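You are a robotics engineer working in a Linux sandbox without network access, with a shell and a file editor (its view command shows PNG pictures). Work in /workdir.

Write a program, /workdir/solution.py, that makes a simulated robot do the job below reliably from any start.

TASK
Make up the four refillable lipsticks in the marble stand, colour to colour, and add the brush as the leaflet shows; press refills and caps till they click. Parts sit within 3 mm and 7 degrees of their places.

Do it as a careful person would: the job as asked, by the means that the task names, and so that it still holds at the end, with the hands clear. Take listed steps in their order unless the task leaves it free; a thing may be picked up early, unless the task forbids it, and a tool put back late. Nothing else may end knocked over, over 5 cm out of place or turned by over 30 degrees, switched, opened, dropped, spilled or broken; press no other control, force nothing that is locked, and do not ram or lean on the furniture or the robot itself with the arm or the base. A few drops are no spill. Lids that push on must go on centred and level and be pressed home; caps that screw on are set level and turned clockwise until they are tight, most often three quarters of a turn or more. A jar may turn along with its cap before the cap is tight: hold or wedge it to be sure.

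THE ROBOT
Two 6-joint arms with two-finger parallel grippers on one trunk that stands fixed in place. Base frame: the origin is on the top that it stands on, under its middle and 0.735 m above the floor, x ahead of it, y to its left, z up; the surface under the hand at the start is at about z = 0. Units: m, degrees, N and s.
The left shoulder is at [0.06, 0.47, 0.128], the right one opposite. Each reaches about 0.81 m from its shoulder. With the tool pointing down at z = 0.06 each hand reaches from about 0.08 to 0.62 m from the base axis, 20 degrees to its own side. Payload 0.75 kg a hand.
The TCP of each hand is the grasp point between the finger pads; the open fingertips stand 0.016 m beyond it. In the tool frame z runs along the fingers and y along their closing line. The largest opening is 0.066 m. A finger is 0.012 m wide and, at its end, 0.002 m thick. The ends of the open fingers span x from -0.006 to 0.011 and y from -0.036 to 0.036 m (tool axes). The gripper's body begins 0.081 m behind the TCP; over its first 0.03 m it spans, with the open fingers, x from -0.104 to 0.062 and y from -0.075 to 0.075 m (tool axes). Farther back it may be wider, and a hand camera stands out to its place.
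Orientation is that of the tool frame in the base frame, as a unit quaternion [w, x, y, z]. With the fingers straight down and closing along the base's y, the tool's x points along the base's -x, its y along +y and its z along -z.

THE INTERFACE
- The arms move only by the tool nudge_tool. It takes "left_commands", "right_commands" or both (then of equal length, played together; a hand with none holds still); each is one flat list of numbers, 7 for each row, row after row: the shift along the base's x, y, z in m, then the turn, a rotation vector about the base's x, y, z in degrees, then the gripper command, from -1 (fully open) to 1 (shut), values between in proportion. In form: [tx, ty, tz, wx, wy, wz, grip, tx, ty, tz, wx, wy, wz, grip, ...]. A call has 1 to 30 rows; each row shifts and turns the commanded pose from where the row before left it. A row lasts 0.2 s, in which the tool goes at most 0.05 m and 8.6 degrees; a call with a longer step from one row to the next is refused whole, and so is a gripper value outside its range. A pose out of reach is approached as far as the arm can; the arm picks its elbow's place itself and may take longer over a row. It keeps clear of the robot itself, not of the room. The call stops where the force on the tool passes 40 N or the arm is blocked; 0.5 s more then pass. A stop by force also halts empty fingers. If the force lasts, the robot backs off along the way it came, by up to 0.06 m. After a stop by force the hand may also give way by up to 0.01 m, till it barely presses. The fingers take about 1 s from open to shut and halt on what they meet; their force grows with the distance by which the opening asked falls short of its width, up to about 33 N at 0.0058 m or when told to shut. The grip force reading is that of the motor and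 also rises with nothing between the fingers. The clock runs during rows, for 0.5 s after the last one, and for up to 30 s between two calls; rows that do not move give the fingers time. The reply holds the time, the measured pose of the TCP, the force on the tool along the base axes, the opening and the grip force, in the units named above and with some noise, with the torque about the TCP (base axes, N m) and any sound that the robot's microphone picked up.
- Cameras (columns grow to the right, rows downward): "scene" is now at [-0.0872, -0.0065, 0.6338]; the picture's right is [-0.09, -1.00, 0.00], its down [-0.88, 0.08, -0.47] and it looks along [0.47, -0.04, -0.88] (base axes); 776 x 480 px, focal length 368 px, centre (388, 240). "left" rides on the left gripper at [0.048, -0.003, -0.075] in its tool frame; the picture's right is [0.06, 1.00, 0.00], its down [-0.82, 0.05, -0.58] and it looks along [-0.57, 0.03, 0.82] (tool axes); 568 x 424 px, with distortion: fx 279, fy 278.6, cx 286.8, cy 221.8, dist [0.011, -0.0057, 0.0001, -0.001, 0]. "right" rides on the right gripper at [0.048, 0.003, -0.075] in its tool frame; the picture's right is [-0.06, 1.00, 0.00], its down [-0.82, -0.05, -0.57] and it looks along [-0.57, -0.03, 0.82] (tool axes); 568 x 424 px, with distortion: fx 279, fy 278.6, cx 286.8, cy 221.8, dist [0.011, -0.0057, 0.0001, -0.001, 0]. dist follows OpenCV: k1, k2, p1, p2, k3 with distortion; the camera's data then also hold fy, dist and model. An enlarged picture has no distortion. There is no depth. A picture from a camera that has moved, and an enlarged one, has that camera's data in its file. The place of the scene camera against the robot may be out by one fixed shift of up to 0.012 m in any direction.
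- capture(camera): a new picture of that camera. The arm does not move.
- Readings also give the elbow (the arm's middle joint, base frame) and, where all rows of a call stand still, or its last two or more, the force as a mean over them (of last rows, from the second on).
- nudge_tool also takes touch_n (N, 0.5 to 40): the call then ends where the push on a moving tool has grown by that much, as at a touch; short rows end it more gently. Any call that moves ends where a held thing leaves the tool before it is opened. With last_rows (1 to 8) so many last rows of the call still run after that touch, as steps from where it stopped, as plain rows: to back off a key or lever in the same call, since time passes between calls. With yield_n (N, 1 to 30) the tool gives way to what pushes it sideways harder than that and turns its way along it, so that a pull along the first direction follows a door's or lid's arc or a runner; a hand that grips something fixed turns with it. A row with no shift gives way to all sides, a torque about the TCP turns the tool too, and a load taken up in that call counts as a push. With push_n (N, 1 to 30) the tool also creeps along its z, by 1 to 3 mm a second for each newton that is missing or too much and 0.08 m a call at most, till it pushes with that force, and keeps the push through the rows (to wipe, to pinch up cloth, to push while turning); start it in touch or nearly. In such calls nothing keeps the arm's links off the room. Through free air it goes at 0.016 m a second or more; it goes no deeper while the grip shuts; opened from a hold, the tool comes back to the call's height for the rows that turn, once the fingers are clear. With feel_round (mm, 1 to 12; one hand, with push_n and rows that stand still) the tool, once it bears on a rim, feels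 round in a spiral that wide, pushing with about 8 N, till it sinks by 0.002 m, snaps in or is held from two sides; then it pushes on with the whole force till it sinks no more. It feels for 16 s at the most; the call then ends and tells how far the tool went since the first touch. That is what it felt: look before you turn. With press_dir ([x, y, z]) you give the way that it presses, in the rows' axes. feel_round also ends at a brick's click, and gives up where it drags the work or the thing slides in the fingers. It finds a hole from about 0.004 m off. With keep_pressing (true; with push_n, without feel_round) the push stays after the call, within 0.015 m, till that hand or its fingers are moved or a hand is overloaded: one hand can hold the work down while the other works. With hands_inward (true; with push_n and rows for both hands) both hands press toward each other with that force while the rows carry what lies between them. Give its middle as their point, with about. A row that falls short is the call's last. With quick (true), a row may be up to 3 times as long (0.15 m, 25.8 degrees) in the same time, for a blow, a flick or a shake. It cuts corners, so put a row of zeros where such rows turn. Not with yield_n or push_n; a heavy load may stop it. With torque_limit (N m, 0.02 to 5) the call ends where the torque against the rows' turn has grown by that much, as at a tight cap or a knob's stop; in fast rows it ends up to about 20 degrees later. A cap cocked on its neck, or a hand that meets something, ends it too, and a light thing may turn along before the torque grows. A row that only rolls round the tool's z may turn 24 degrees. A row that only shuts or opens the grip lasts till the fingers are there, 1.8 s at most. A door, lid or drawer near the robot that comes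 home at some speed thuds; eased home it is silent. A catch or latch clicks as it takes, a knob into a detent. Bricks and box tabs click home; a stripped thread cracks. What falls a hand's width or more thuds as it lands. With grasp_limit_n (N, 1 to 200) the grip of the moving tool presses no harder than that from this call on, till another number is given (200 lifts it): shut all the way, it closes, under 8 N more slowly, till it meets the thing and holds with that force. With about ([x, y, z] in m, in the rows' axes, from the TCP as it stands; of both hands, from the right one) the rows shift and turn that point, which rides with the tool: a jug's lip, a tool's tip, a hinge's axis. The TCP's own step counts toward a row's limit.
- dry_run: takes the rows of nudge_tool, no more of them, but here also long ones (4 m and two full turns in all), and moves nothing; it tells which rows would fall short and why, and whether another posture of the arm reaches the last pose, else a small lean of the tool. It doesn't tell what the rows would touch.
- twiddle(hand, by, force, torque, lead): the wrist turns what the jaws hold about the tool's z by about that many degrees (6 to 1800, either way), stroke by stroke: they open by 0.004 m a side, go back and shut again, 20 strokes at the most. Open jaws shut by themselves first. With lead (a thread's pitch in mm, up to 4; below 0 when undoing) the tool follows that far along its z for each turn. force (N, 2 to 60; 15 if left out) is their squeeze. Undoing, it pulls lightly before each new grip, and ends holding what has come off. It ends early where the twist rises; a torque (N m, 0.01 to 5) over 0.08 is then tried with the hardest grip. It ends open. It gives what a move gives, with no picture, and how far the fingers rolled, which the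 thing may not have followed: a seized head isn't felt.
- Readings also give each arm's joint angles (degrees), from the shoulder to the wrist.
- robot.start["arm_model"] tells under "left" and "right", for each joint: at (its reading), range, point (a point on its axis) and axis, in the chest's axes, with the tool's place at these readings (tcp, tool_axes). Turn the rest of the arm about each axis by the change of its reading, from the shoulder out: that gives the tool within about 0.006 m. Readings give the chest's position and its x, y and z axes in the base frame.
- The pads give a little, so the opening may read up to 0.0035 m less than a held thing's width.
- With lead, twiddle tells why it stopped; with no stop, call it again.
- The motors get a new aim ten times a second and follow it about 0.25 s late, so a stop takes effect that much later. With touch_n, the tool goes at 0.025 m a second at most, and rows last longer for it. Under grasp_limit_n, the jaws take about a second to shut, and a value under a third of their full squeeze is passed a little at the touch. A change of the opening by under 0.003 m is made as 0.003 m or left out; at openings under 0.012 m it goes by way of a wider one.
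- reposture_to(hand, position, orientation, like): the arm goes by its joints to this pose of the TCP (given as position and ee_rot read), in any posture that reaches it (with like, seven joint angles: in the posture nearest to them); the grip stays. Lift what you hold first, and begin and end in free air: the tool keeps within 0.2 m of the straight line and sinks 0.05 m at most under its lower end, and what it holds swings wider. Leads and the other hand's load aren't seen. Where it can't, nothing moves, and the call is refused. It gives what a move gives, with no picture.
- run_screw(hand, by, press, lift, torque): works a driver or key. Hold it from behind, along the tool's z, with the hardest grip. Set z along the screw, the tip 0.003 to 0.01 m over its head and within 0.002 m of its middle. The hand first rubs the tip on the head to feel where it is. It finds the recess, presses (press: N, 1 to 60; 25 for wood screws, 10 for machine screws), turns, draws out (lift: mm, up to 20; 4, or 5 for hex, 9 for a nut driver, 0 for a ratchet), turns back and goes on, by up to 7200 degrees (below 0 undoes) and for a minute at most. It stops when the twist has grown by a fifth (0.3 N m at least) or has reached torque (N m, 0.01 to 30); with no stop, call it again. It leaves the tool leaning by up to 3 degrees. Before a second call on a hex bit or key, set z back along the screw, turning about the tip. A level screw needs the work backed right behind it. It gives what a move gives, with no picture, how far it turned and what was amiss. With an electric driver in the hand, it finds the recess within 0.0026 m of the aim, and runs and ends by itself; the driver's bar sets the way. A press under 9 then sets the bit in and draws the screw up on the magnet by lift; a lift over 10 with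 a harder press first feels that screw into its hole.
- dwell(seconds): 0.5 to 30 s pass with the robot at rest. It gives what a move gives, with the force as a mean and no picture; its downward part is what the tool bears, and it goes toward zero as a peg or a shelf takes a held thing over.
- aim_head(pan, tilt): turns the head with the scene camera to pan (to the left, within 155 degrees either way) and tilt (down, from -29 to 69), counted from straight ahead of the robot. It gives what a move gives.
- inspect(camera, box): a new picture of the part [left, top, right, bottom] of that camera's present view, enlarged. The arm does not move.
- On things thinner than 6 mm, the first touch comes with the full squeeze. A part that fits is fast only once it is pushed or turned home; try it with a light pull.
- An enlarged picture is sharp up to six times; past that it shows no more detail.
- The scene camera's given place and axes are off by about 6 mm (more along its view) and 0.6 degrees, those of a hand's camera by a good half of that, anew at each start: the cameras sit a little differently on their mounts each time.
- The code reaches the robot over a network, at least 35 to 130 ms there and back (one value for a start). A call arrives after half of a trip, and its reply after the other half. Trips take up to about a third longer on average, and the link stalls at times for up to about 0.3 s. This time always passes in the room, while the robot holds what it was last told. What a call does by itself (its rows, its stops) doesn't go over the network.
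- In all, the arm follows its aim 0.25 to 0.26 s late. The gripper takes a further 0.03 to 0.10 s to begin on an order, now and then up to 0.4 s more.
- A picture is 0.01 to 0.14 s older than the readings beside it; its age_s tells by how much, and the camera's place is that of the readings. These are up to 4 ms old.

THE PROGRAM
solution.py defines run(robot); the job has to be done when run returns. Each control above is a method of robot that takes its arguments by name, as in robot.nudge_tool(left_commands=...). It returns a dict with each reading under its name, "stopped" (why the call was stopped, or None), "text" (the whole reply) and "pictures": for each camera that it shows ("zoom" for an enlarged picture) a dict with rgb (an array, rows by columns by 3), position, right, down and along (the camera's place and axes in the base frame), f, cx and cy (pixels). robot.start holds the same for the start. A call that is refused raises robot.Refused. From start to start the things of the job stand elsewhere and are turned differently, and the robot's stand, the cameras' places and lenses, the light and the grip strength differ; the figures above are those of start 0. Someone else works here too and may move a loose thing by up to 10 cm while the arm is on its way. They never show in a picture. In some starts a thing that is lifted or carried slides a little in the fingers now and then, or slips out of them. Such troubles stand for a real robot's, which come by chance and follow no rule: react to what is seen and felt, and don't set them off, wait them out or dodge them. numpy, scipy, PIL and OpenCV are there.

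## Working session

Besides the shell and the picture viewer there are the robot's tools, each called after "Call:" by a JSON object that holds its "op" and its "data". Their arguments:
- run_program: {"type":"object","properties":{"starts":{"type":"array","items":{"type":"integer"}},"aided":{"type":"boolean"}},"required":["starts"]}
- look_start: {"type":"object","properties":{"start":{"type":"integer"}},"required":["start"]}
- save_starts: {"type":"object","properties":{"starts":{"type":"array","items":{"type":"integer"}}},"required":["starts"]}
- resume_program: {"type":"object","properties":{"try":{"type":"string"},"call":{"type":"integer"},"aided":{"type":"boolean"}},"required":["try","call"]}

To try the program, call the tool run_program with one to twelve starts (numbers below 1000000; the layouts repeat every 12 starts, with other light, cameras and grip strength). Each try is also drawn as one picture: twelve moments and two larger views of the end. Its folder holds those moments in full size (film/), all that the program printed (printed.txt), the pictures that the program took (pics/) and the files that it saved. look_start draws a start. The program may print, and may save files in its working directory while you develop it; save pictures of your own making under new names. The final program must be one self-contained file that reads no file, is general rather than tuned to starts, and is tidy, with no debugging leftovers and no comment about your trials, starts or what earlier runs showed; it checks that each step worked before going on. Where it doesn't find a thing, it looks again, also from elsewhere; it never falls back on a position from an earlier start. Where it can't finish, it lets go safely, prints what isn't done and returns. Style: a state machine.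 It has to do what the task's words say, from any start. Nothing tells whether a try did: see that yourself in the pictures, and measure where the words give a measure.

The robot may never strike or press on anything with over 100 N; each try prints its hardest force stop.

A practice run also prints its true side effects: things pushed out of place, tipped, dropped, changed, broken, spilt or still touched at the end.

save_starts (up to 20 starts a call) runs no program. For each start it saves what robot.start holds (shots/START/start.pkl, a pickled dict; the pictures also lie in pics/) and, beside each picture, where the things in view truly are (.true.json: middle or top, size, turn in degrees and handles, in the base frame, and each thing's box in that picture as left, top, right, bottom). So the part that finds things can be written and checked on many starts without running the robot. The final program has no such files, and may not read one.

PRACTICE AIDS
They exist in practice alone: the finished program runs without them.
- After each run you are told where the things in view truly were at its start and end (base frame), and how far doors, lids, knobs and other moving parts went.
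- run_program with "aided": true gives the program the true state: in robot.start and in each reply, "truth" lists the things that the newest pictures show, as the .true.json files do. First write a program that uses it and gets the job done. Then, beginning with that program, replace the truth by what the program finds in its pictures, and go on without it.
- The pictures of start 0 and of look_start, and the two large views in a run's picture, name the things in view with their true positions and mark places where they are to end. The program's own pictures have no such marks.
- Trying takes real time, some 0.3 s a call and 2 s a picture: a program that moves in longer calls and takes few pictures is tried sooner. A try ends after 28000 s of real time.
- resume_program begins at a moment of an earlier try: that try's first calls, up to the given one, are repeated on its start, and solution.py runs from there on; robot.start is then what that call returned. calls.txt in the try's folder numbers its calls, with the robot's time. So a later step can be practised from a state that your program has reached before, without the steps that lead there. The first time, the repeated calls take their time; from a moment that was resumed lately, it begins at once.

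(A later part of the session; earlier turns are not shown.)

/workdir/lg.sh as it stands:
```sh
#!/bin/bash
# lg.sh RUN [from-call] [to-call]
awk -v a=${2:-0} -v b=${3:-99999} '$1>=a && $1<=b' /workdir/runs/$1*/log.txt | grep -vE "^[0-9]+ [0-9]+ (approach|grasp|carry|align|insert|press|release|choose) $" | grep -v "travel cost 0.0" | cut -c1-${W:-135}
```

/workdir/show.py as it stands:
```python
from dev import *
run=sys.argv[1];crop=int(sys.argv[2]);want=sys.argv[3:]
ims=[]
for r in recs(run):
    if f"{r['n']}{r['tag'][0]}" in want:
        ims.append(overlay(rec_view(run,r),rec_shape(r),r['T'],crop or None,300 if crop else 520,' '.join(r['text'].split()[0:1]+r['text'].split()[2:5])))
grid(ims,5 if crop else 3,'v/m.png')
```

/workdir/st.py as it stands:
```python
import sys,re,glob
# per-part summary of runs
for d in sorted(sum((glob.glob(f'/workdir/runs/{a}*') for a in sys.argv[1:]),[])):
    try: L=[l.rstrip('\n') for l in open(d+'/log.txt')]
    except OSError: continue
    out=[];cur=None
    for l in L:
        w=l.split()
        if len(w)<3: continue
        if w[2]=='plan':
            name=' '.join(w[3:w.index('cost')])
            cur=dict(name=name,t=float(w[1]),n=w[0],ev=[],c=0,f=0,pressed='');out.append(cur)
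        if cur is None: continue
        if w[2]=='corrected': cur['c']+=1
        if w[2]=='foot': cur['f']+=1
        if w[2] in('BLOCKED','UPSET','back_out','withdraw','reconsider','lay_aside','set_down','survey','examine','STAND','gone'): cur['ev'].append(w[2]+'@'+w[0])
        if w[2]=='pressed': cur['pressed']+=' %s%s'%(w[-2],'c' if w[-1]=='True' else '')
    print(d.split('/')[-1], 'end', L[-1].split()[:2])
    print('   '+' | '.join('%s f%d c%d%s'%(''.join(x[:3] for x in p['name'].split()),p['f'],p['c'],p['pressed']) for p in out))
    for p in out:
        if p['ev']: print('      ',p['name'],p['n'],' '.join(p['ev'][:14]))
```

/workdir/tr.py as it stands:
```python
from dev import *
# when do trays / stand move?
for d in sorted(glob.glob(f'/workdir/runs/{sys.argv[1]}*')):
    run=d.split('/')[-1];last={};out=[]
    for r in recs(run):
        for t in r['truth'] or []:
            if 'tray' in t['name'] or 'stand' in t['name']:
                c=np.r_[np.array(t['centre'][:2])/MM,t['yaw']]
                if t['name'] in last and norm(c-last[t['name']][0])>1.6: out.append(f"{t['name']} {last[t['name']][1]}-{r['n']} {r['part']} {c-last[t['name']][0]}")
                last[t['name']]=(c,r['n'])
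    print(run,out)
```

Call:
{"op": "run_program", "data": {"starts": [12,13,14,15,16,17,18,19,20,21,22,23], "aided": true}}

```text
start 12: the program ran to its end; ended at 705 s after 489 calls; force stops 0; side effects: none; picture: runs/020_start12/film.png
truly, at the start (base frame, m): marble stand middle [0.15, -0.011, 0.013], turned -98.0 degrees; lipstick case middle [0.058, 0.287, 0.019], turned -88.0 degrees; lipstick case middle [0.123, 0.197, 0.019], turned -88.0 degrees; lipstick case middle [0.059, 0.202, 0.019], turned -88.0 degrees; lipstick case middle [0.118, 0.285, 0.019], turned -88.0 degrees; short lip brush middle [0.226, -0.281, 0.017], turned -10.0 degrees; lipstick refill middle [0.154, -0.234, 0.032], turned -100.0 degrees; refill case cap middle [0.241, 0.203, 0.028], turned -88.0 degrees; lipstick refill middle [0.07, -0.219, 0.032], turned -50.0 degrees; refill case cap middle [0.18, 0.293, 0.028], turned -88.0 degrees; lipstick refill middle [0.156, -0.305, 0.032], turned 0.0 degrees; refill case cap middle [0.242, 0.289, 0.028], turned -88.0 degrees; lipstick refill middle [0.073, -0.29, 0.032], turned 50.0 degrees; refill case cap middle [0.181, 0.207, 0.028], turned -88.0 degrees; refill tray middle [0.138, -0.267, 0.009], turned -100.0 degrees; refill leaflet middle [0.523, 0.021, 0.133], turned -94.0 degrees
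truly, at the end (base frame, m): marble stand middle [0.15, -0.011, 0.013], turned -98.0 degrees; lipstick case middle [0.17, 0.083, 0.029], turned -116.0 degrees; lipstick case middle [0.162, 0.034, 0.029], turned -111.0 degrees; lipstick case middle [0.155, -0.016, 0.029], turned -84.0 degrees; lipstick case middle [0.148, -0.065, 0.029], turned -128.0 degrees; short lip brush middle [0.142, -0.111, 0.069], turned -143.0 degrees; refill case cap middle [0.17, 0.083, 0.068], turned -123.0 degrees; refill case cap middle [0.162, 0.034, 0.068], turned -88.0 degrees; refill case cap middle [0.155, -0.016, 0.068], turned -105.0 degrees; refill case cap middle [0.148, -0.065, 0.068], turned -84.0 degrees; refill tray middle [0.14, -0.265, 0.009], turned -100.0 degrees; case tray middle [0.149, 0.246, 0.008], turned -88.0 degrees
All four lipsticks are made up and the brush is in place.
real 1092 s

start 13: the program ran to its end; ended at 760 s after 504 calls; force stops 0; side effects: none; picture: runs/020_start13/film.png
truly, at the start (base frame, m): marble stand middle [0.143, -0.025, 0.013], turned -112.0 degrees; lipstick case middle [0.064, 0.285, 0.019], turned -87.0 degrees; lipstick case middle [0.13, 0.195, 0.019], turned -87.0 degrees; lipstick case middle [0.066, 0.2, 0.019], turned -87.0 degrees; lipstick case middle [0.124, 0.283, 0.019], turned -87.0 degrees; short lip brush middle [0.245, -0.285, 0.017], turned -4.0 degrees; lipstick refill middle [0.169, -0.246, 0.032], turned -94.0 degrees; refill case cap middle [0.248, 0.202, 0.028], turned -87.0 degrees; lipstick refill middle [0.084, -0.24, 0.032], turned -44.0 degrees; refill case cap middle [0.186, 0.291, 0.028], turned -87.0 degrees; lipstick refill middle [0.179, -0.317, 0.032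], turned 6.0 degrees; refill case cap middle [0.248, 0.288, 0.028], turned -87.0 degrees; lipstick refill middle [0.094, -0.311, 0.032], turned 56.0 degrees; refill case cap middle [0.188, 0.205, 0.028], turned -87.0 degrees; refill leaflet middle [0.493, -0.083, 0.133], turned -85.0 degrees; refill tray middle [0.156, -0.28, 0.009], turned -94.0 degrees
truly, at the end (base frame, m): marble stand middle [0.143, -0.025, 0.013], turned -112.0 degrees; lipstick case middle [0.184, 0.062, 0.029], turned -98.0 degrees; lipstick case middle [0.166, 0.016, 0.029], turned -71.0 degrees; lipstick case middle [0.147, -0.03, 0.029], turned -41.0 degrees; lipstick case middle [0.128, -0.077, 0.029], turned -54.0 degrees; short lip brush middle [0.111, -0.12, 0.069], turned -155.0 degrees; refill case cap middle [0.184, 0.062, 0.068], turned -136.0 degrees; refill case cap middle [0.166, 0.016, 0.068], turned -103.0 degrees; refill case cap middle [0.147, -0.03, 0.068], turned -106.0 degrees; refill case cap middle [0.128, -0.077, 0.068], turned -88.0 degrees; refill tray middle [0.154, -0.281, 0.009], turned -94.0 degrees; case tray middle [0.156, 0.244, 0.008], turned -87.0 degrees; refill leaflet middle [0.493, -0.083, 0.133], turned -85.0 degrees
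All four lipsticks are made up and the brush is in place.
real 1179 s

start 14: the program ran to its end; ended at 865 s after 619 calls; force stops 0; side effects: none; picture: runs/020_start14/film.png
truly, at the start (base frame, m): marble stand middle [0.158, -0.024, 0.013], turned -105.0 degrees; lipstick case middle [0.022, 0.267, 0.019], turned -90.0 degrees; lipstick case middle [0.084, 0.174, 0.019], turned -90.0 degrees; lipstick case middle [0.02, 0.183, 0.019], turned -90.0 degrees; lipstick case middle [0.082, 0.262, 0.019], turned -90.0 degrees; short lip brush middle [0.168, -0.276, 0.017], turned 0.0 degrees; lipstick refill middle [0.089, -0.243, 0.032], turned -90.0 degrees; refill case cap middle [0.202, 0.176, 0.028], turned -90.0 degrees; lipstick refill middle [0.004, -0.243, 0.032], turned -40.0 degrees; refill case cap middle [0.144, 0.268, 0.028], turned -90.0 degrees; lipstick refill middle [0.104, -0.313, 0.032], turned 10.0 degrees; refill case cap middle [0.206, 0.262, 0.028], turned -90.0 degrees; lipstick refill middle [0.019, -0.313, 0.032], turned 60.0 degrees; refill case cap middle [0.142, 0.182, 0.028], turned -90.0 degrees; refill leaflet middle [0.395, -0.034, 0.133], turned -86.0 degrees; case tray middle [0.112, 0.222, 0.008], turned -90.0 degrees
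truly, at the end (base frame, m): marble stand middle [0.157, -0.023, 0.013], turned -105.0 degrees; lipstick case middle [0.188, 0.068, 0.029], turned -87.0 degrees; lipstick case middle [0.175, 0.02, 0.029], turned -121.0 degrees; lipstick case middle [0.163, -0.029, 0.029], turned -73.0 degrees; lipstick case middle [0.149, -0.077, 0.029], turned -83.0 degrees; short lip brush middle [0.137, -0.121, 0.069], turned -146.0 degrees; refill case cap middle [0.188, 0.068, 0.068], turned -120.0 degrees; refill case cap middle [0.175, 0.02, 0.068], turned -72.0 degrees; refill case cap middle [0.163, -0.029, 0.068], turned -78.0 degrees; refill case cap middle [0.149, -0.077, 0.068], turned -64.0 degrees; refill tray middle [0.08, -0.277, 0.009], turned -90.0 degrees; case tray middle [0.112, 0.222, 0.008], turned -90.0 degrees; refill leaflet middle [0.395, -0.034, 0.133], turned -86.0 degrees
All four lipsticks are made up and the brush is in place.
real 1306 s

start 15: the program ran to its end; ended at 786 s after 542 calls; force stops 0; side effects: none; picture: runs/020_start15/film.png
truly, at the start (base frame, m): marble stand middle [0.131, -0.011, 0.013], turned -87.0 degrees; lipstick case middle [0.022, 0.31, 0.019], turned -95.0 degrees; lipstick case middle [0.075, 0.211, 0.019], turned -95.0 degrees; lipstick case middle [0.012, 0.225, 0.019], turned -95.0 degrees; lipstick case middle [0.081, 0.299, 0.019], turned -95.0 degrees; short lip brush middle [0.2, -0.271, 0.017], turned -8.0 degrees; lipstick refill middle [0.127, -0.227, 0.032], turned -98.0 degrees; refill case cap middle [0.192, 0.202, 0.028], turned -95.0 degrees; lipstick refill middle [0.042, -0.215, 0.032], turned -48.0 degrees; refill case cap middle [0.144, 0.299, 0.028], turned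 -95.0 degrees; lipstick refill middle [0.132, -0.298, 0.032], turned 2.0 degrees; refill case cap middle [0.205, 0.287, 0.028], turned -95.0 degrees; lipstick refill middle [0.048, -0.286, 0.032], turned 52.0 degrees; refill case cap middle [0.133, 0.214, 0.028], turned -95.0 degrees; refill leaflet middle [0.467, -0.127, 0.133], turned -94.0 degrees; refill tray middle [0.112, -0.26, 0.009], turned -98.0 degrees
truly, at the end (base frame, m): marble stand middle [0.131, -0.011, 0.013], turned -87.0 degrees; lipstick case middle [0.132, 0.085, 0.029], turned -88.0 degrees; lipstick case middle [0.135, 0.036, 0.029], turned -95.0 degrees; lipstick case middle [0.137, -0.014, 0.029], turned -72.0 degrees; lipstick case middle [0.14, -0.064, 0.029], turned -86.0 degrees; short lip brush middle [0.142, -0.11, 0.069], turned -145.0 degrees; refill case cap middle [0.132, 0.085, 0.068], turned -110.0 degrees; refill case cap middle [0.135, 0.036, 0.068], turned -60.0 degrees; refill case cap middle [0.137, -0.014, 0.068], turned -89.0 degrees; refill case cap middle [0.14, -0.064, 0.068], turned -58.0 degrees; refill tray middle [0.112, -0.261, 0.009], turned -98.0 degrees; case tray middle [0.107, 0.257, 0.008], turned -95.0 degrees; refill leaflet middle [0.467, -0.127, 0.133], turned -94.0 degrees
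All four lipsticks are made up and the brush is in place.
real 1189 s

start 16: the program ran to its end; ended at 707 s after 478 calls; force stops 0; side effects: none; picture: runs/020_start16/film.png
truly, at the start (base frame, m): marble stand middle [0.103, -0.028, 0.013], turned -89.0 degrees; lipstick case middle [0.032, 0.262, 0.019], turned -86.0 degrees; lipstick case middle [0.1, 0.173, 0.019], turned -86.0 degrees; lipstick case middle [0.036, 0.177, 0.019], turned -86.0 degrees; lipstick case middle [0.092, 0.261, 0.019], turned -86.0 degrees; short lip brush middle [0.193, -0.279, 0.017], turned -4.0 degrees; lipstick refill middle [0.117, -0.24, 0.032], turned -94.0 degrees; refill case cap middle [0.218, 0.184, 0.028], turned -86.0 degrees; lipstick refill middle [0.032, -0.234, 0.032], turned -44.0 degrees; refill case cap middle [0.153, 0.271, 0.028], turned -86.0 degrees; lipstick refill middle [0.127, -0.311, 0.032], turned 6.0 degrees; refill case cap middle [0.216, 0.27, 0.028], turned -86.0 degrees; lipstick refill middle [0.042, -0.304, 0.032], turned 56.0 degrees; refill case cap middle [0.157, 0.185, 0.028], turned -86.0 degrees; refill leaflet middle [0.436, 0.028, 0.133], turned -99.0 degrees; case tray middle [0.125, 0.223, 0.008], turned -86.0 degrees
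truly, at the end (base frame, m): marble stand middle [0.103, -0.027, 0.013], turned -89.0 degrees; lipstick case middle [0.106, 0.069, 0.029], turned -89.0 degrees; lipstick case middle [0.109, 0.019, 0.029], turned -45.0 degrees; lipstick case middle [0.109, -0.031, 0.029], turned -155.0 degrees; lipstick case middle [0.11, -0.081, 0.029], turned -90.0 degrees; short lip brush middle [0.111, -0.127, 0.069], turned -148.0 degrees; refill case cap middle [0.106, 0.069, 0.068], turned -129.0 degrees; refill case cap middle [0.109, 0.019, 0.068], turned -54.0 degrees; refill case cap middle [0.109, -0.031, 0.068], turned -66.0 degrees; refill case cap middle [0.11, -0.081, 0.068], turned -124.0 degrees; refill tray middle [0.105, -0.274, 0.009], turned -94.0 degrees; case tray middle [0.125, 0.223, 0.008], turned -86.0 degrees; refill leaflet middle [0.436, 0.028, 0.133], turned -99.0 degrees
All four lipsticks are made up and the brush is in place.
real 1134 s

start 17: the program ran to its end; ended at 721 s after 498 calls; force stops 0; side effects: none; picture: runs/020_start17/film.png
truly, at the start (base frame, m): marble stand middle [0.163, -0.031, 0.013], turned -76.0 degrees; lipstick case middle [0.086, 0.264, 0.019], turned -91.0 degrees; lipstick case middle [0.147, 0.17, 0.019], turned -91.0 degrees; lipstick case middle [0.083, 0.179, 0.019], turned -91.0 degrees; lipstick case middle [0.146, 0.258, 0.019], turned -91.0 degrees; short lip brush middle [0.23, -0.276, 0.017], turned 0.0 degrees; lipstick refill middle [0.151, -0.242, 0.032], turned -90.0 degrees; refill case cap middle [0.265, 0.171, 0.028], turned -91.0 degrees; lipstick refill middle [0.066, -0.242, 0.032], turned -40.0 degrees; refill case cap middle [0.208, 0.264, 0.028], turned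 -91.0 degrees; lipstick refill middle [0.166, -0.312, 0.032], turned 10.0 degrees; refill case cap middle [0.27, 0.257, 0.028], turned -91.0 degrees; lipstick refill middle [0.081, -0.312, 0.032], turned 60.0 degrees; refill case cap middle [0.205, 0.178, 0.028], turned -91.0 degrees; refill leaflet middle [0.455, 0.007, 0.133], turned -89.0 degrees; case tray middle [0.175, 0.218, 0.008], turned -91.0 degrees
truly, at the end (base frame, m): marble stand middle [0.162, -0.029, 0.013], turned -76.0 degrees; lipstick case middle [0.145, 0.065, 0.029], turned -80.0 degrees; lipstick case middle [0.157, 0.018, 0.029], turned -106.0 degrees; lipstick case middle [0.17, -0.032, 0.029], turned -89.0 degrees; lipstick case middle [0.181, -0.08, 0.029], turned -81.0 degrees; short lip brush middle [0.193, -0.125, 0.069], turned -90.0 degrees; refill case cap middle [0.145, 0.065, 0.068], turned -109.0 degrees; refill case cap middle [0.157, 0.018, 0.068], turned -120.0 degrees; refill case cap middle [0.17, -0.032, 0.068], turned -75.0 degrees; refill case cap middle [0.181, -0.08, 0.068], turned 112.0 degrees; refill tray middle [0.145, -0.276, 0.009], turned -90.0 degrees; case tray middle [0.175, 0.218, 0.008], turned -91.0 degrees
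All four lipsticks are made up and the brush is in place.
real 1141 s

start 18: the program ran to its end; ended at 785 s after 544 calls; force stops 0; side effects: none; picture: runs/020_start18/film.png
truly, at the start (base frame, m): marble stand middle [0.161, -0.024, 0.013], turned -102.0 degrees; lipstick case middle [0.029, 0.27, 0.019], turned -90.0 degrees; lipstick case middle [0.091, 0.177, 0.019], turned -90.0 degrees; lipstick case middle [0.027, 0.185, 0.019], turned -90.0 degrees; lipstick case middle [0.089, 0.265, 0.019], turned -90.0 degrees; short lip brush middle [0.215, -0.281, 0.017], turned -3.0 degrees; lipstick refill middle [0.138, -0.242, 0.032], turned -93.0 degrees; refill case cap middle [0.209, 0.179, 0.028], turned -90.0 degrees; lipstick refill middle [0.053, -0.238, 0.032], turned -43.0 degrees; refill case cap middle [0.151, 0.271, 0.028], turned -90.0 degrees; lipstick refill middle [0.149, -0.313, 0.032], turned 7.0 degrees; refill case cap middle [0.213, 0.265, 0.028], turned -90.0 degrees; lipstick refill middle [0.064, -0.308, 0.032], turned 57.0 degrees; refill case cap middle [0.149, 0.185, 0.028], turned -90.0 degrees; refill leaflet middle [0.429, 0.017, 0.133], turned -105.0 degrees; case tray middle [0.119, 0.225, 0.008], turned -90.0 degrees
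truly, at the end (base frame, m): marble stand middle [0.161, -0.024, 0.013], turned -102.0 degrees; lipstick case middle [0.187, 0.069, 0.029], turned -90.0 degrees; lipstick case middle [0.177, 0.02, 0.029], turned -59.0 degrees; lipstick case middle [0.167, -0.029, 0.029], turned -87.0 degrees; lipstick case middle [0.155, -0.077, 0.029], turned -99.0 degrees; short lip brush middle [0.146, -0.122, 0.069], turned -147.0 degrees; refill case cap middle [0.187, 0.069, 0.068], turned -123.0 degrees; refill case cap middle [0.177, 0.02, 0.068], turned -89.0 degrees; refill case cap middle [0.167, -0.029, 0.068], turned -89.0 degrees; refill case cap middle [0.155, -0.077, 0.068], turned -88.0 degrees; refill tray middle [0.128, -0.277, 0.009], turned -93.0 degrees; case tray middle [0.119, 0.225, 0.008], turned -90.0 degrees; refill leaflet middle [0.429, 0.017, 0.133], turned -105.0 degrees
All four lipsticks are made up and the brush is in place.
real 1194 s

start 19: the program ran to its end; ended at 711 s after 500 calls; force stops 0; side effects: none; picture: runs/020_start19/film.png
truly, at the start (base frame, m): marble stand middle [0.15, -0.023, 0.013], turned -117.0 degrees; lipstick case middle [0.087, 0.287, 0.019], turned -92.0 degrees; lipstick case middle [0.146, 0.192, 0.019], turned -92.0 degrees; lipstick case middle [0.082, 0.202, 0.019], turned -92.0 degrees; lipstick case middle [0.147, 0.28, 0.019], turned -92.0 degrees; short lip brush middle [0.239, -0.274, 0.017], turned -3.0 degrees; lipstick refill middle [0.162, -0.236, 0.032], turned -93.0 degrees; refill case cap middle [0.264, 0.19, 0.028], turned -92.0 degrees; lipstick refill middle [0.077, -0.232, 0.032], turned -43.0 degrees; refill case cap middle [0.209, 0.284, 0.028],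 turned -92.0 degrees; lipstick refill middle [0.173, -0.307, 0.032], turned 7.0 degrees; refill case cap middle [0.271, 0.276, 0.028], turned -92.0 degrees; lipstick refill middle [0.088, -0.303, 0.032], turned 57.0 degrees; refill case cap middle [0.204, 0.198, 0.028], turned -92.0 degrees; refill leaflet middle [0.456, 0.022, 0.133], turned -87.0 degrees; refill tray middle [0.15, -0.27, 0.009], turned -93.0 degrees
truly, at the end (base frame, m): marble stand middle [0.15, -0.022, 0.013], turned -117.0 degrees; lipstick case middle [0.199, 0.061, 0.029], turned -132.0 degrees; lipstick case middle [0.176, 0.016, 0.029], turned -69.0 degrees; lipstick case middle [0.153, -0.028, 0.029], turned -70.0 degrees; lipstick case middle [0.13, -0.073, 0.029], turned -61.0 degrees; short lip brush middle [0.109, -0.114, 0.069], turned -162.0 degrees; refill case cap middle [0.199, 0.061, 0.068], turned -66.0 degrees; refill case cap middle [0.176, 0.016, 0.068], turned -115.0 degrees; refill case cap middle [0.153, -0.028, 0.068], turned -128.0 degrees; refill case cap middle [0.13, -0.073, 0.068], turned -62.0 degrees; refill tray middle [0.151, -0.27, 0.009], turned -92.0 degrees; case tray middle [0.175, 0.239, 0.008], turned -92.0 degrees; refill leaflet middle [0.456, 0.022, 0.133], turned -87.0 degrees
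All four lipsticks are made up and the brush is in place.
real 1146 s

start 20: the program ran to its end; ended at 773 s after 511 calls; force stops 0; side effects: none; picture: runs/020_start20/film.png
truly, at the start (base frame, m): marble stand middle [0.168, -0.028, 0.013], turned -104.0 degrees; lipstick case middle [0.018, 0.299, 0.019], turned -93.0 degrees; lipstick case middle [0.075, 0.202, 0.019], turned -93.0 degrees; lipstick case middle [0.012, 0.214, 0.019], turned -93.0 degrees; lipstick case middle [0.078, 0.29, 0.019], turned -93.0 degrees; short lip brush middle [0.213, -0.269, 0.017], turned 1.0 degrees; lipstick refill middle [0.134, -0.236, 0.032], turned -89.0 degrees; refill case cap middle [0.193, 0.198, 0.028], turned -93.0 degrees; lipstick refill middle [0.049, -0.238, 0.032], turned -39.0 degrees; refill case cap middle [0.14, 0.293, 0.028], turned -93.0 degrees; lipstick refill middle [0.15, -0.306, 0.032], turned 11.0 degrees; refill case cap middle [0.202, 0.283, 0.028], turned -93.0 degrees; lipstick refill middle [0.065, -0.307, 0.032], turned 61.0 degrees; refill case cap middle [0.133, 0.207, 0.028], turned -93.0 degrees; refill leaflet middle [0.456, -0.031, 0.133], turned -108.0 degrees; refill tray middle [0.124, -0.271, 0.009], turned -89.0 degrees
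truly, at the end (base frame, m): marble stand middle [0.168, -0.028, 0.013], turned -104.0 degrees; lipstick case middle [0.197, 0.064, 0.029], turned -115.0 degrees; lipstick case middle [0.185, 0.015, 0.029], turned -84.0 degrees; lipstick case middle [0.174, -0.034, 0.029], turned -42.0 degrees; lipstick case middle [0.161, -0.082, 0.029], turned -94.0 degrees; short lip brush middle [0.15, -0.127, 0.069], turned -148.0 degrees; refill case cap middle [0.197, 0.064, 0.068], turned -135.0 degrees; refill case cap middle [0.185, 0.015, 0.068], turned -81.0 degrees; refill case cap middle [0.174, -0.034, 0.068], turned -104.0 degrees; refill case cap middle [0.161, -0.082, 0.068], turned -87.0 degrees; refill tray middle [0.124, -0.273, 0.009], turned -89.0 degrees; case tray middle [0.106, 0.249, 0.008], turned -93.0 degrees; refill leaflet middle [0.456, -0.031, 0.133], turned -108.0 degrees
All four lipsticks are made up and the brush is in place.
real 1211 s

start 21: the program ran to its end; ended at 935 s after 640 calls; force stops 0; side effects: none; picture: runs/020_start21/film.png
truly, at the start (base frame, m): marble stand middle [0.13, -0.029, 0.013], turned -80.0 degrees; lipstick case middle [0.021, 0.272, 0.019], turned -86.0 degrees; lipstick case middle [0.09, 0.184, 0.019], turned -86.0 degrees; lipstick case middle [0.025, 0.187, 0.019], turned -86.0 degrees; lipstick case middle [0.081, 0.272, 0.019], turned -86.0 degrees; short lip brush middle [0.182, -0.273, 0.017], turned -3.0 degrees; lipstick refill middle [0.105, -0.236, 0.032], turned -93.0 degrees; refill case cap middle [0.207, 0.195, 0.028], turned -86.0 degrees; lipstick refill middle [0.02, -0.232, 0.032], turned -43.0 degrees; refill case cap middle [0.142, 0.282, 0.028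], turned -86.0 degrees; lipstick refill middle [0.117, -0.306, 0.032], turned 7.0 degrees; refill case cap middle [0.205, 0.281, 0.028], turned -86.0 degrees; lipstick refill middle [0.032, -0.302, 0.032], turned 57.0 degrees; refill case cap middle [0.147, 0.196, 0.028], turned -86.0 degrees; refill leaflet middle [0.442, -0.077, 0.133], turned -81.0 degrees; case tray middle [0.114, 0.234, 0.008], turned -86.0 degrees
truly, at the end (base frame, m): marble stand middle [0.13, -0.029, 0.013], turned -80.0 degrees; lipstick case middle [0.119, 0.067, 0.029], turned -79.0 degrees; lipstick case middle [0.128, 0.018, 0.029], turned -99.0 degrees; lipstick case middle [0.137, -0.031, 0.029], turned -84.0 degrees; lipstick case middle [0.146, -0.081, 0.029], turned -70.0 degrees; short lip brush middle [0.153, -0.126, 0.069], turned -140.0 degrees; refill case cap middle [0.119, 0.067, 0.068], turned -127.0 degrees; refill case cap middle [0.128, 0.018, 0.068], turned -50.0 degrees; refill case cap middle [0.137, -0.031, 0.068], turned -77.0 degrees; refill case cap middle [0.146, -0.081, 0.068], turned -129.0 degrees; refill tray middle [0.094, -0.271, 0.009], turned -93.0 degrees; case tray middle [0.114, 0.234, 0.008], turned -86.0 degrees; refill leaflet middle [0.442, -0.077, 0.133], turned -81.0 degrees
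All four lipsticks are made up and the brush is in place.
real 1349 s

start 22: the program ran to its end; ended at 652 s after 432 calls; force stops 0; side effects: none; picture: runs/020_start22/film.png
truly, at the start (base frame, m): marble stand middle [0.119, -0.029, 0.013], turned -85.0 degrees; lipstick case middle [0.006, 0.289, 0.019], turned -89.0 degrees; lipstick case middle [0.069, 0.197, 0.019], turned -89.0 degrees; lipstick case middle [0.005, 0.204, 0.019], turned -89.0 degrees; lipstick case middle [0.066, 0.285, 0.019], turned -89.0 degrees; short lip brush middle [0.172, -0.265, 0.017], turned 2.0 degrees; lipstick refill middle [0.091, -0.233, 0.032], turned -88.0 degrees; refill case cap middle [0.187, 0.2, 0.028], turned -89.0 degrees; lipstick refill middle [0.006, -0.237, 0.032], turned -38.0 degrees; refill case cap middle [0.128, 0.292, 0.028], turned -89.0 degrees; lipstick refill middle [0.109, -0.303, 0.032], turned 12.0 degrees; refill case cap middle [0.19, 0.286, 0.028], turned -89.0 degrees; lipstick refill middle [0.024, -0.306, 0.032], turned 62.0 degrees; refill case cap middle [0.127, 0.206, 0.028], turned -89.0 degrees; refill leaflet middle [0.392, -0.032, 0.133], turned -102.0 degrees; refill tray middle [0.083, -0.269, 0.009], turned -88.0 degrees
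truly, at the end (base frame, m): marble stand middle [0.119, -0.029, 0.013], turned -85.0 degrees; lipstick case middle [0.117, 0.067, 0.029], turned -96.0 degrees; lipstick case middle [0.121, 0.017, 0.029], turned -115.0 degrees; lipstick case middle [0.023, 0.266, 0.016], turned 106.0 degrees; lipstick case middle [0.129, -0.082, 0.029], turned -77.0 degrees; short lip brush middle [0.133, -0.128, 0.069], turned -146.0 degrees; refill case cap middle [0.117, 0.067, 0.068], turned -124.0 degrees; refill case cap middle [0.121, 0.017, 0.068], turned -44.0 degrees; lipstick refill middle [0.109, -0.304, 0.032], turned 12.0 degrees; refill case cap middle [0.19, 0.286, 0.028], turned -89.0 degrees; refill case cap middle [0.129, -0.082, 0.068], turned -153.0 degrees; case tray middle [0.097, 0.245, 0.008], turned -89.0 degrees; refill tray middle [0.083, -0.27, 0.009], turned -88.0 degrees; refill leaflet middle [0.392, -0.032, 0.133], turned -102.0 degrees
carry: the part has left the fingers
Not done: petal case, petal refill, petal cap
real 1038 s

start 23: the program ran to its end; ended at 860 s after 614 calls; force stops 0; side effects: none; picture: runs/020_start23/film.png
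truly, at the start (base frame, m): marble stand middle [0.139, -0.016, 0.013], turned -74.0 degrees; lipstick case middle [0.023, 0.297, 0.019], turned -94.0 degrees; lipstick case middle [0.078, 0.199, 0.019], turned -94.0 degrees; lipstick case middle [0.014, 0.212, 0.019], turned -94.0 degrees; lipstick case middle [0.082, 0.287, 0.019], turned -94.0 degrees; short lip brush middle [0.199, -0.283, 0.017], turned -8.0 degrees; lipstick refill middle [0.126, -0.238, 0.032], turned -98.0 degrees; refill case cap middle [0.195, 0.193, 0.028], turned -94.0 degrees; lipstick refill middle [0.042, -0.226, 0.032], turned -48.0 degrees; refill case cap middle [0.144, 0.289, 0.028], turned -94.0 degrees; lipstick refill middle [0.131, -0.309, 0.032], turned 2.0 degrees; refill case cap middle [0.206, 0.278, 0.028], turned -94.0 degrees; lipstick refill middle [0.047, -0.297, 0.032], turned 52.0 degrees; refill case cap middle [0.136, 0.203, 0.028], turned -94.0 degrees; refill leaflet middle [0.402, -0.092, 0.133], turned -86.0 degrees; refill tray middle [0.111, -0.271, 0.009], turned -98.0 degrees
truly, at the end (base frame, m): marble stand middle [0.139, -0.016, 0.013], turned -74.0 degrees; lipstick case middle [0.119, 0.078, 0.029], turned -74.0 degrees; lipstick case middle [0.133, 0.03, 0.029], turned -104.0 degrees; lipstick case middle [0.146, -0.018, 0.029], turned -87.0 degrees; lipstick case middle [0.16, -0.066, 0.029], turned -73.0 degrees; short lip brush middle [0.173, -0.111, 0.069], turned -89.0 degrees; refill case cap middle [0.119, 0.078, 0.068], turned -95.0 degrees; refill case cap middle [0.133, 0.03, 0.068], turned -108.0 degrees; refill case cap middle [0.146, -0.018, 0.068], turned -72.0 degrees; refill case cap middle [0.16, -0.066, 0.068], turned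 -158.0 degrees; refill tray middle [0.11, -0.272, 0.009], turned -98.0 degrees; case tray middle [0.109, 0.245, 0.008], turned -94.0 degrees; refill leaflet middle [0.402, -0.092, 0.133], turned -86.0 degrees
All four lipsticks are made up and the brush is in place.
real 1307 s
```

```bash
cd /workdir; export OMP_NUM_THREADS=1; cp solution.py v/sol_020.py; rm -rf v/src_020; cp -r src v/src_020; python3 st.py 020_ | grep -vE "^   [a-z]" ; python3 tr.py 020_; n=$(grep -n UPSET runs/020_start22/log.txt | head -1 | cut -d: -f2 | cut -d' ' -f1); ./lg.sh 020_start22 $((n-14)) $((n+60))
```

```text
020_start12 end ['488', '701']
020_start13 end ['503', '755']
       plum case 12 survey@19 examine@25
020_start14 end ['618', '862']
       ruby refill 148 survey@152
       brush 485 BLOCKED@527 back_out@527 withdraw@529 examine@559 examine@563 examine@568 examine@572 examine@578 examine@588 examine@592 examine@598 examine@602 examine@608
020_start15 end ['541', '783']
       brush 435 examine@480 examine@484 examine@490 examine@494 examine@500 examine@510 examine@514 examine@521 examine@525 examine@531
020_start16 end ['477', '703']
       coral case 72 BLOCKED@96
020_start17 end ['497', '718']
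020_start18 end ['543', '781']
       ruby refill 143 survey@147
       petal cap 362 survey@369 examine@376
020_start19 end ['499', '707']
020_start20 end ['510', '769']
       coral case 89 survey@94 examine@100
       petal cap 359 BLOCKED@391
020_start21 end ['639', '932']
       brush 493 reconsider@509 withdraw@516 reconsider@521 withdraw@527 reconsider@532 withdraw@538 reconsider@543 withdraw@549 examine@578 examine@582 examine@589 examine@593 examine@599 examine@609
020_start22 end ['431', '648']
       petal case 54 UPSET@66 survey@67 examine@73
       petal case 76 examine@76
       petal case 79 examine@79
       petal case 82 examine@82
020_start23 end ['613', '856']
       plum case 12 survey@21 examine@28
       ruby refill 164 BLOCKED@204
       brush 499 examine@553 examine@557 examine@563 examine@567 examine@573 examine@583 examine@587 examine@593 examine@597 examine@603
020_start12 ['refill tray 449-455 brush [2. 2. 0.]']
020_start13 ['refill tray 469-475 brush [-2.  0.  0.]']
020_start14 []
020_start15 []
020_start16 []
020_start17 ['refill tray 448-454 brush [3. 2. 0.]']
020_start18 ['refill tray 509-515 brush [2. 0. 0.]']
020_start19 []
020_start20 []
020_start21 []
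020_start22 []
020_start23 []
54 94 stand 0.92
54 94 off [0.3 -0.0 -0.1 0.0 -0.1 0.1]
54 94 check plum case 0.69 [-0.4 0.1 -0.2 0.8 1.1 -0.0]
54 94 plan petal case cost 0.35 left lean 0
59 104 part 0.71 [-1.1 -2.7 -4.8 0.8 0.5 -3.4]
61 106 part 0.64 [1.9 2.6 2.2 4.4 -2.3 -2.2]
63 110 at [0.3 -0.4 -0.2 0.2 -0.0 -0.3]
64 111 shut 22.5 32.8
66 ! stopped in row 5 (left hand): the held thing left the tool; the commanded pose is now the measured one ['stopped in row 5 (left ha
66 114 UPSET the part has left the fingers
66 114 recover 
67 115 survey 
73 122 overview [116.1 -18.7 28.6 -85.3]
73 122 found petal case 0.48 [23.0 272.4 19.0] [0.0 0.0 1.0] True
73 122 examine 
76 132 resting petal case 0.81 [20.8 276.3 15.0] [1.0 0.2 -0.0] [-2.3 3.9 -4.0]
76 132 plan petal case cost 29.48 left lean 60
76 132 examine 
79 142 resting petal case 0.80 [20.8 276.5 14.7] [1.0 0.3 -0.0] [-0.0 0.2 -0.3]
79 142 plan petal case cost 30.25 left lean 75
79 142 examine 
82 152 resting petal case 0.84 [20.5 276.5 14.8] [1.0 0.3 0.0] [-0.2 0.0 0.1]
82 152 plan petal case cost 30.59 left lean 60
82 152 examine 
85 162 resting petal case 0.73 [20.8 276.0 13.6] [1.0 0.2 0.0] [0.3 -0.5 -1.2]
85 162 plan petal case cost 28.52 left lean 75
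85 162 plan coral case cost 0.36 left lean 0
89 179 part 0.84 [-0.2 -3.4 -4.5 -0.2 0.8 -2.4]
91 181 part 0.80 [0.1 0.4 0.6 1.0 0.6 -3.1]
93 184 at [0.2 0.6 -0.4 0.2 -0.1 -0.4]
94 186 shut 23.0 33.1
97 189 held 0.95 [2.6 0.6 -1.0 -1.1 8.3 0.1]
97 189 use cost 0.73 True
98 192 over [80.0 19.7 88.8 4.9 67.5 -39.6]
99 192 same 0.86 0.92 [-0.0 -0.2 0.1 0.6 0.1 -0.1]
99 192 held 0.86 [0.0 0.0 0.0 -0.0 -0.0 0.0]
99 192 stand 0.65
99 192 off [0.0 0.0 -0.5 -0.1 0.4 -0.2]
99 192 foot [-0.6 0.3 45.6] [-0.8 0.3 45.1] tilt 1.5
102 195 same 0.87 0.93 [0.3 0.0 -0.1 0.2 0.5 -0.0]
102 195 held 0.87 [0.0 0.0 0.0 -0.0 -0.0 -0.0]
102 195 stand 0.84
102 195 off [-0.6 0.1 -0.3 -0.0 0.1 0.0]
102 195 foot [0.7 -1.1 8.6] [0.0 -1.1 8.2] tilt 0.3
102 195 aim 
103 197 push [0.0 -0.8 1.8] [0.0 -1.2 2.3] 0.5 lag 0.0 False
103 197 lower 
104 198 push [0.1 -0.8 -2.2] [1.1 -0.5 1.8] 0.0 lag 0.0 False
105 199 push [0.2 -0.8 -5.0] [-0.4 -0.7 2.3] 0.5 lag 0.7 False
106 201 push [-0.1 -0.7 -9.4] [0.0 -2.4 2.0] 0.2 lag 1.3 False
107 202 push [-0.1 -0.9 -12.4] [0.1 -1.9 2.2] 0.4 lag 1.3 False
108 203 push [-0.2 -1.1 -14.5] [0.3 -1.5 6.5] 4.7 lag 2.2 False
109 204 push [-0.2 -1.2 -14.5] [-0.9 0.3 8.0] 6.2 lag 5.2 False
109 204 pressed coral case 6.2 False
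110 206 ease [-0.3 -1.1 -14.5] [-0.7 2.4 2.9]
113 209 stand 0.89
113 209 off [0.6 0.3 0.4 0.1 0.1 -0.0]
113 209 check coral case 0.81 [0.1 0.8 -0.3 1.8 -0.6 -0.0]
113 209 plan ruby case cost 0.32 left lean 0
118 218 part 0.76 [0.9 0.6 -3.7 1.0 0.5 0.7]
120 220 part 0.75 [0.8 -0.2 -0.1 1.5 -0.2 0.6]
122 224 at [0.0 0.3 -0.6 0.1 -0.3 -1.0]
123 225 shut 22.5 33.0
126 228 held 0.91 [0.1 0.1 -2.9 0.5 0.7 -0.0]
126 228 use cost 0.95 True
```

```bash
cd /workdir; export OMP_NUM_THREADS=1; cat t.py | head -50; ./lg.sh 020_start15 468 500 | grep -vE " (off|stand|push) " | head -50; ./lg.sh 020_start21 503 520 | grep -vE " (push) " | head -40
```

```text
from dev import *
NAMES={'case':'lipstick case','refill':'lipstick refill','cap':'refill case cap'}
class Fake:
    def __init__(s,k): s.start=pickle.load(open(f'shots/{k}/start.pkl','rb'))
def log(*a,**k): pass
import dev;dev.log=log
def setup(k):
    J=Job(Fake(k));tr=truth_of(k);Tb=J.table
    st=tr[0];Tb.move_stand(pose(rot(Z*st['yaw']*DEG),st['centre']))
    e=[t for t in tr if 'leaflet' in t['name']][0];Re=rot(Z*(e['yaw']+90)*DEG);Tb.easel=pose(Re,np.r_[e['centre'][:2],0]-Re@X*0.0865)
    for p in Tb.parts:
        if p.name=='brush':
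            t=[t for t in tr if 'brush' in t['name']][0];R=rot(Z*(t['yaw']-90)*DEG)@rot(Y*np.pi/2);p.pose=pose(R,t['centre']-R@p.shape.middle)
        else:
            t=[t for t in tr if t['name']==NAMES[p.name.split()[1]]][p.socket];p.pose=shift([*t['centre'][:2],0.004])
    return J
if __name__=='__main__':
  for k in map(int,sys.argv[1:]):
    J=setup(k);Tb=J.table;out=[];t0=time.time()
    for p in Tb.parts:
        c,h,g=Tb.best_grip(p)
        if h is None: out.append(p.name+' FAIL');continue
        qp=h.chain.posture(p.pose@g)[0]/DEG;held=inv(g);held=held@spun(heading(held[1,:3])/DEG-90);p.pose=None
        c2,P,home=Tb.best_use(h,p,held);q=h.chain.posture(P@inv(held))[0]/DEG
        lean=np.arctan2(held[0,2],-held[2,2])/DEG
        out.append('%s%d %s l%.0f c%.1f%s'%(p.name.split()[-1][:3],p.socket,h.name[0],lean,c,'' if home else ' SPARE')+(' %s %s c2 %.1f'%(qp.round(),q.round(),c2) if p.is_brush else ''))
        p.pose=p.place(Tb.stand);p.seated=p.done=True
    print(k,'%.0fs'%(time.time()-t0),' | '.join(out))
468 684 pressed brush 6.7 False
469 685 ease [1.8 1.7 -19.1] [0.6 0.2 2.3]
472 689 check brush 0.87 [4.1 3.8 -0.3 1.9 -1.6 0.0]
472 689 inspect 
480 700 overview False
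480 700 examine 
484 707 check plum cap 0.75 [0.5 0.1 0.1 -0.9 0.3 0.0]
484 707 examine 
489 712 check petal cap 0.76 [0.0 -0.1 -0.2 -0.9 0.0 0.0]
490 717 examine 
494 722 check coral cap 0.86 [0.3 0.7 -0.2 0.6 -0.2 0.0]
494 722 examine 
499 727 check ruby cap 0.88 [-0.7 -0.7 -0.2 0.2 -0.2 -0.0]
500 731 examine 
503 728 at [-0.3 -0.2 -0.2 -0.4 0.1 0.4]
504 730 shut 8.4 32.8
507 733 held 0.82 [2.3 -0.7 -1.7 0.4 1.6 0.6]
507 733 use cost 0.18 True
508 741 over [54.4 -19.5 138.3 67.9 38.1 89.1]
509 741 same 0.87 0.88 [0.1 0.1 0.2 -0.1 0.1 -0.1]
509 741 held 0.87 [-0.0 0.0 0.0 -0.0 -0.0 0.0]
509 741 stand 0.30
509 741 reconsider 
516 749 overview False
516 749 withdraw 
519 754 held 0.88 [0.1 0.2 0.1 -0.1 0.2 -0.2]
519 754 use cost 0.22 True
520 760 over [55.3 -20.7 137.8 64.1 37.8 93.4]
```

View /workdir/runs/020_start22/film.png

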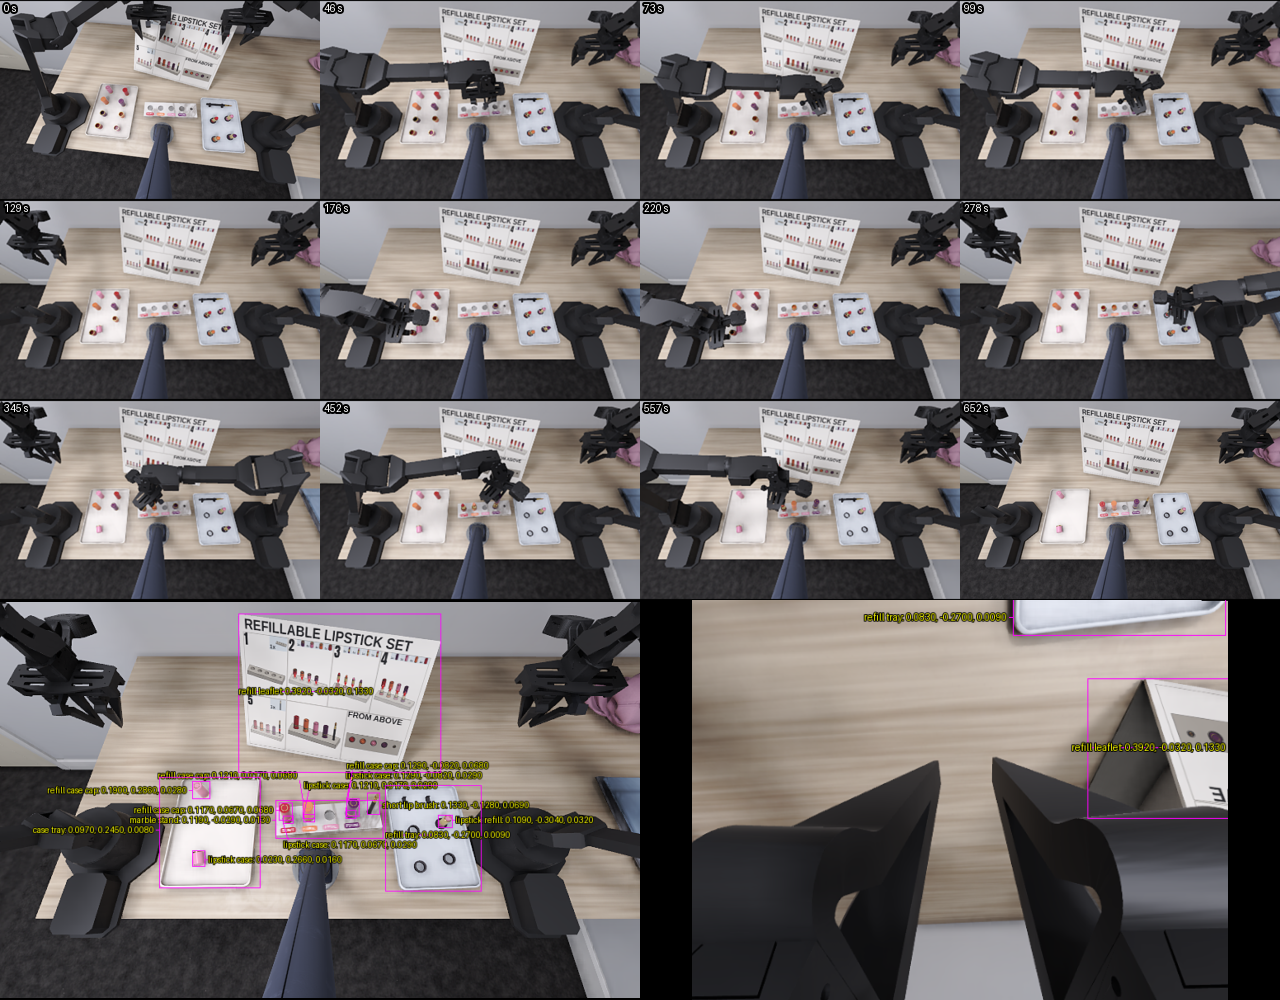

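```bash
cd /workdir; export OMP_NUM_THREADS=1; ./lg.sh 020_start21 520 556 | grep -E " (stand|over|foot|overview) " | head -30; python3 show.py 020_start21 0 509s 521s 532s 543s 553s 552s
```

```text
520 760 over [55.3 -20.7 137.8 64.1 37.8 93.4]
521 760 stand 0.23
527 766 overview False
531 777 over [55.4 -20.6 137.9 64.9 37.6 92.4]
532 777 stand 0.23
538 784 overview False
542 795 over [55.5 -20.8 137.9 64.7 37.1 93.4]
543 795 stand 0.32
549 803 overview [128.7 -26.4 24.5 -80.7]
554 817 over [90.6 -21.8 138.7 -56.7 32.6 -100.9]
555 817 stand 0.85
555 817 foot [0.6 -3.5 83.2] [-3.8 -1.6 81.5] tilt 2.4
```

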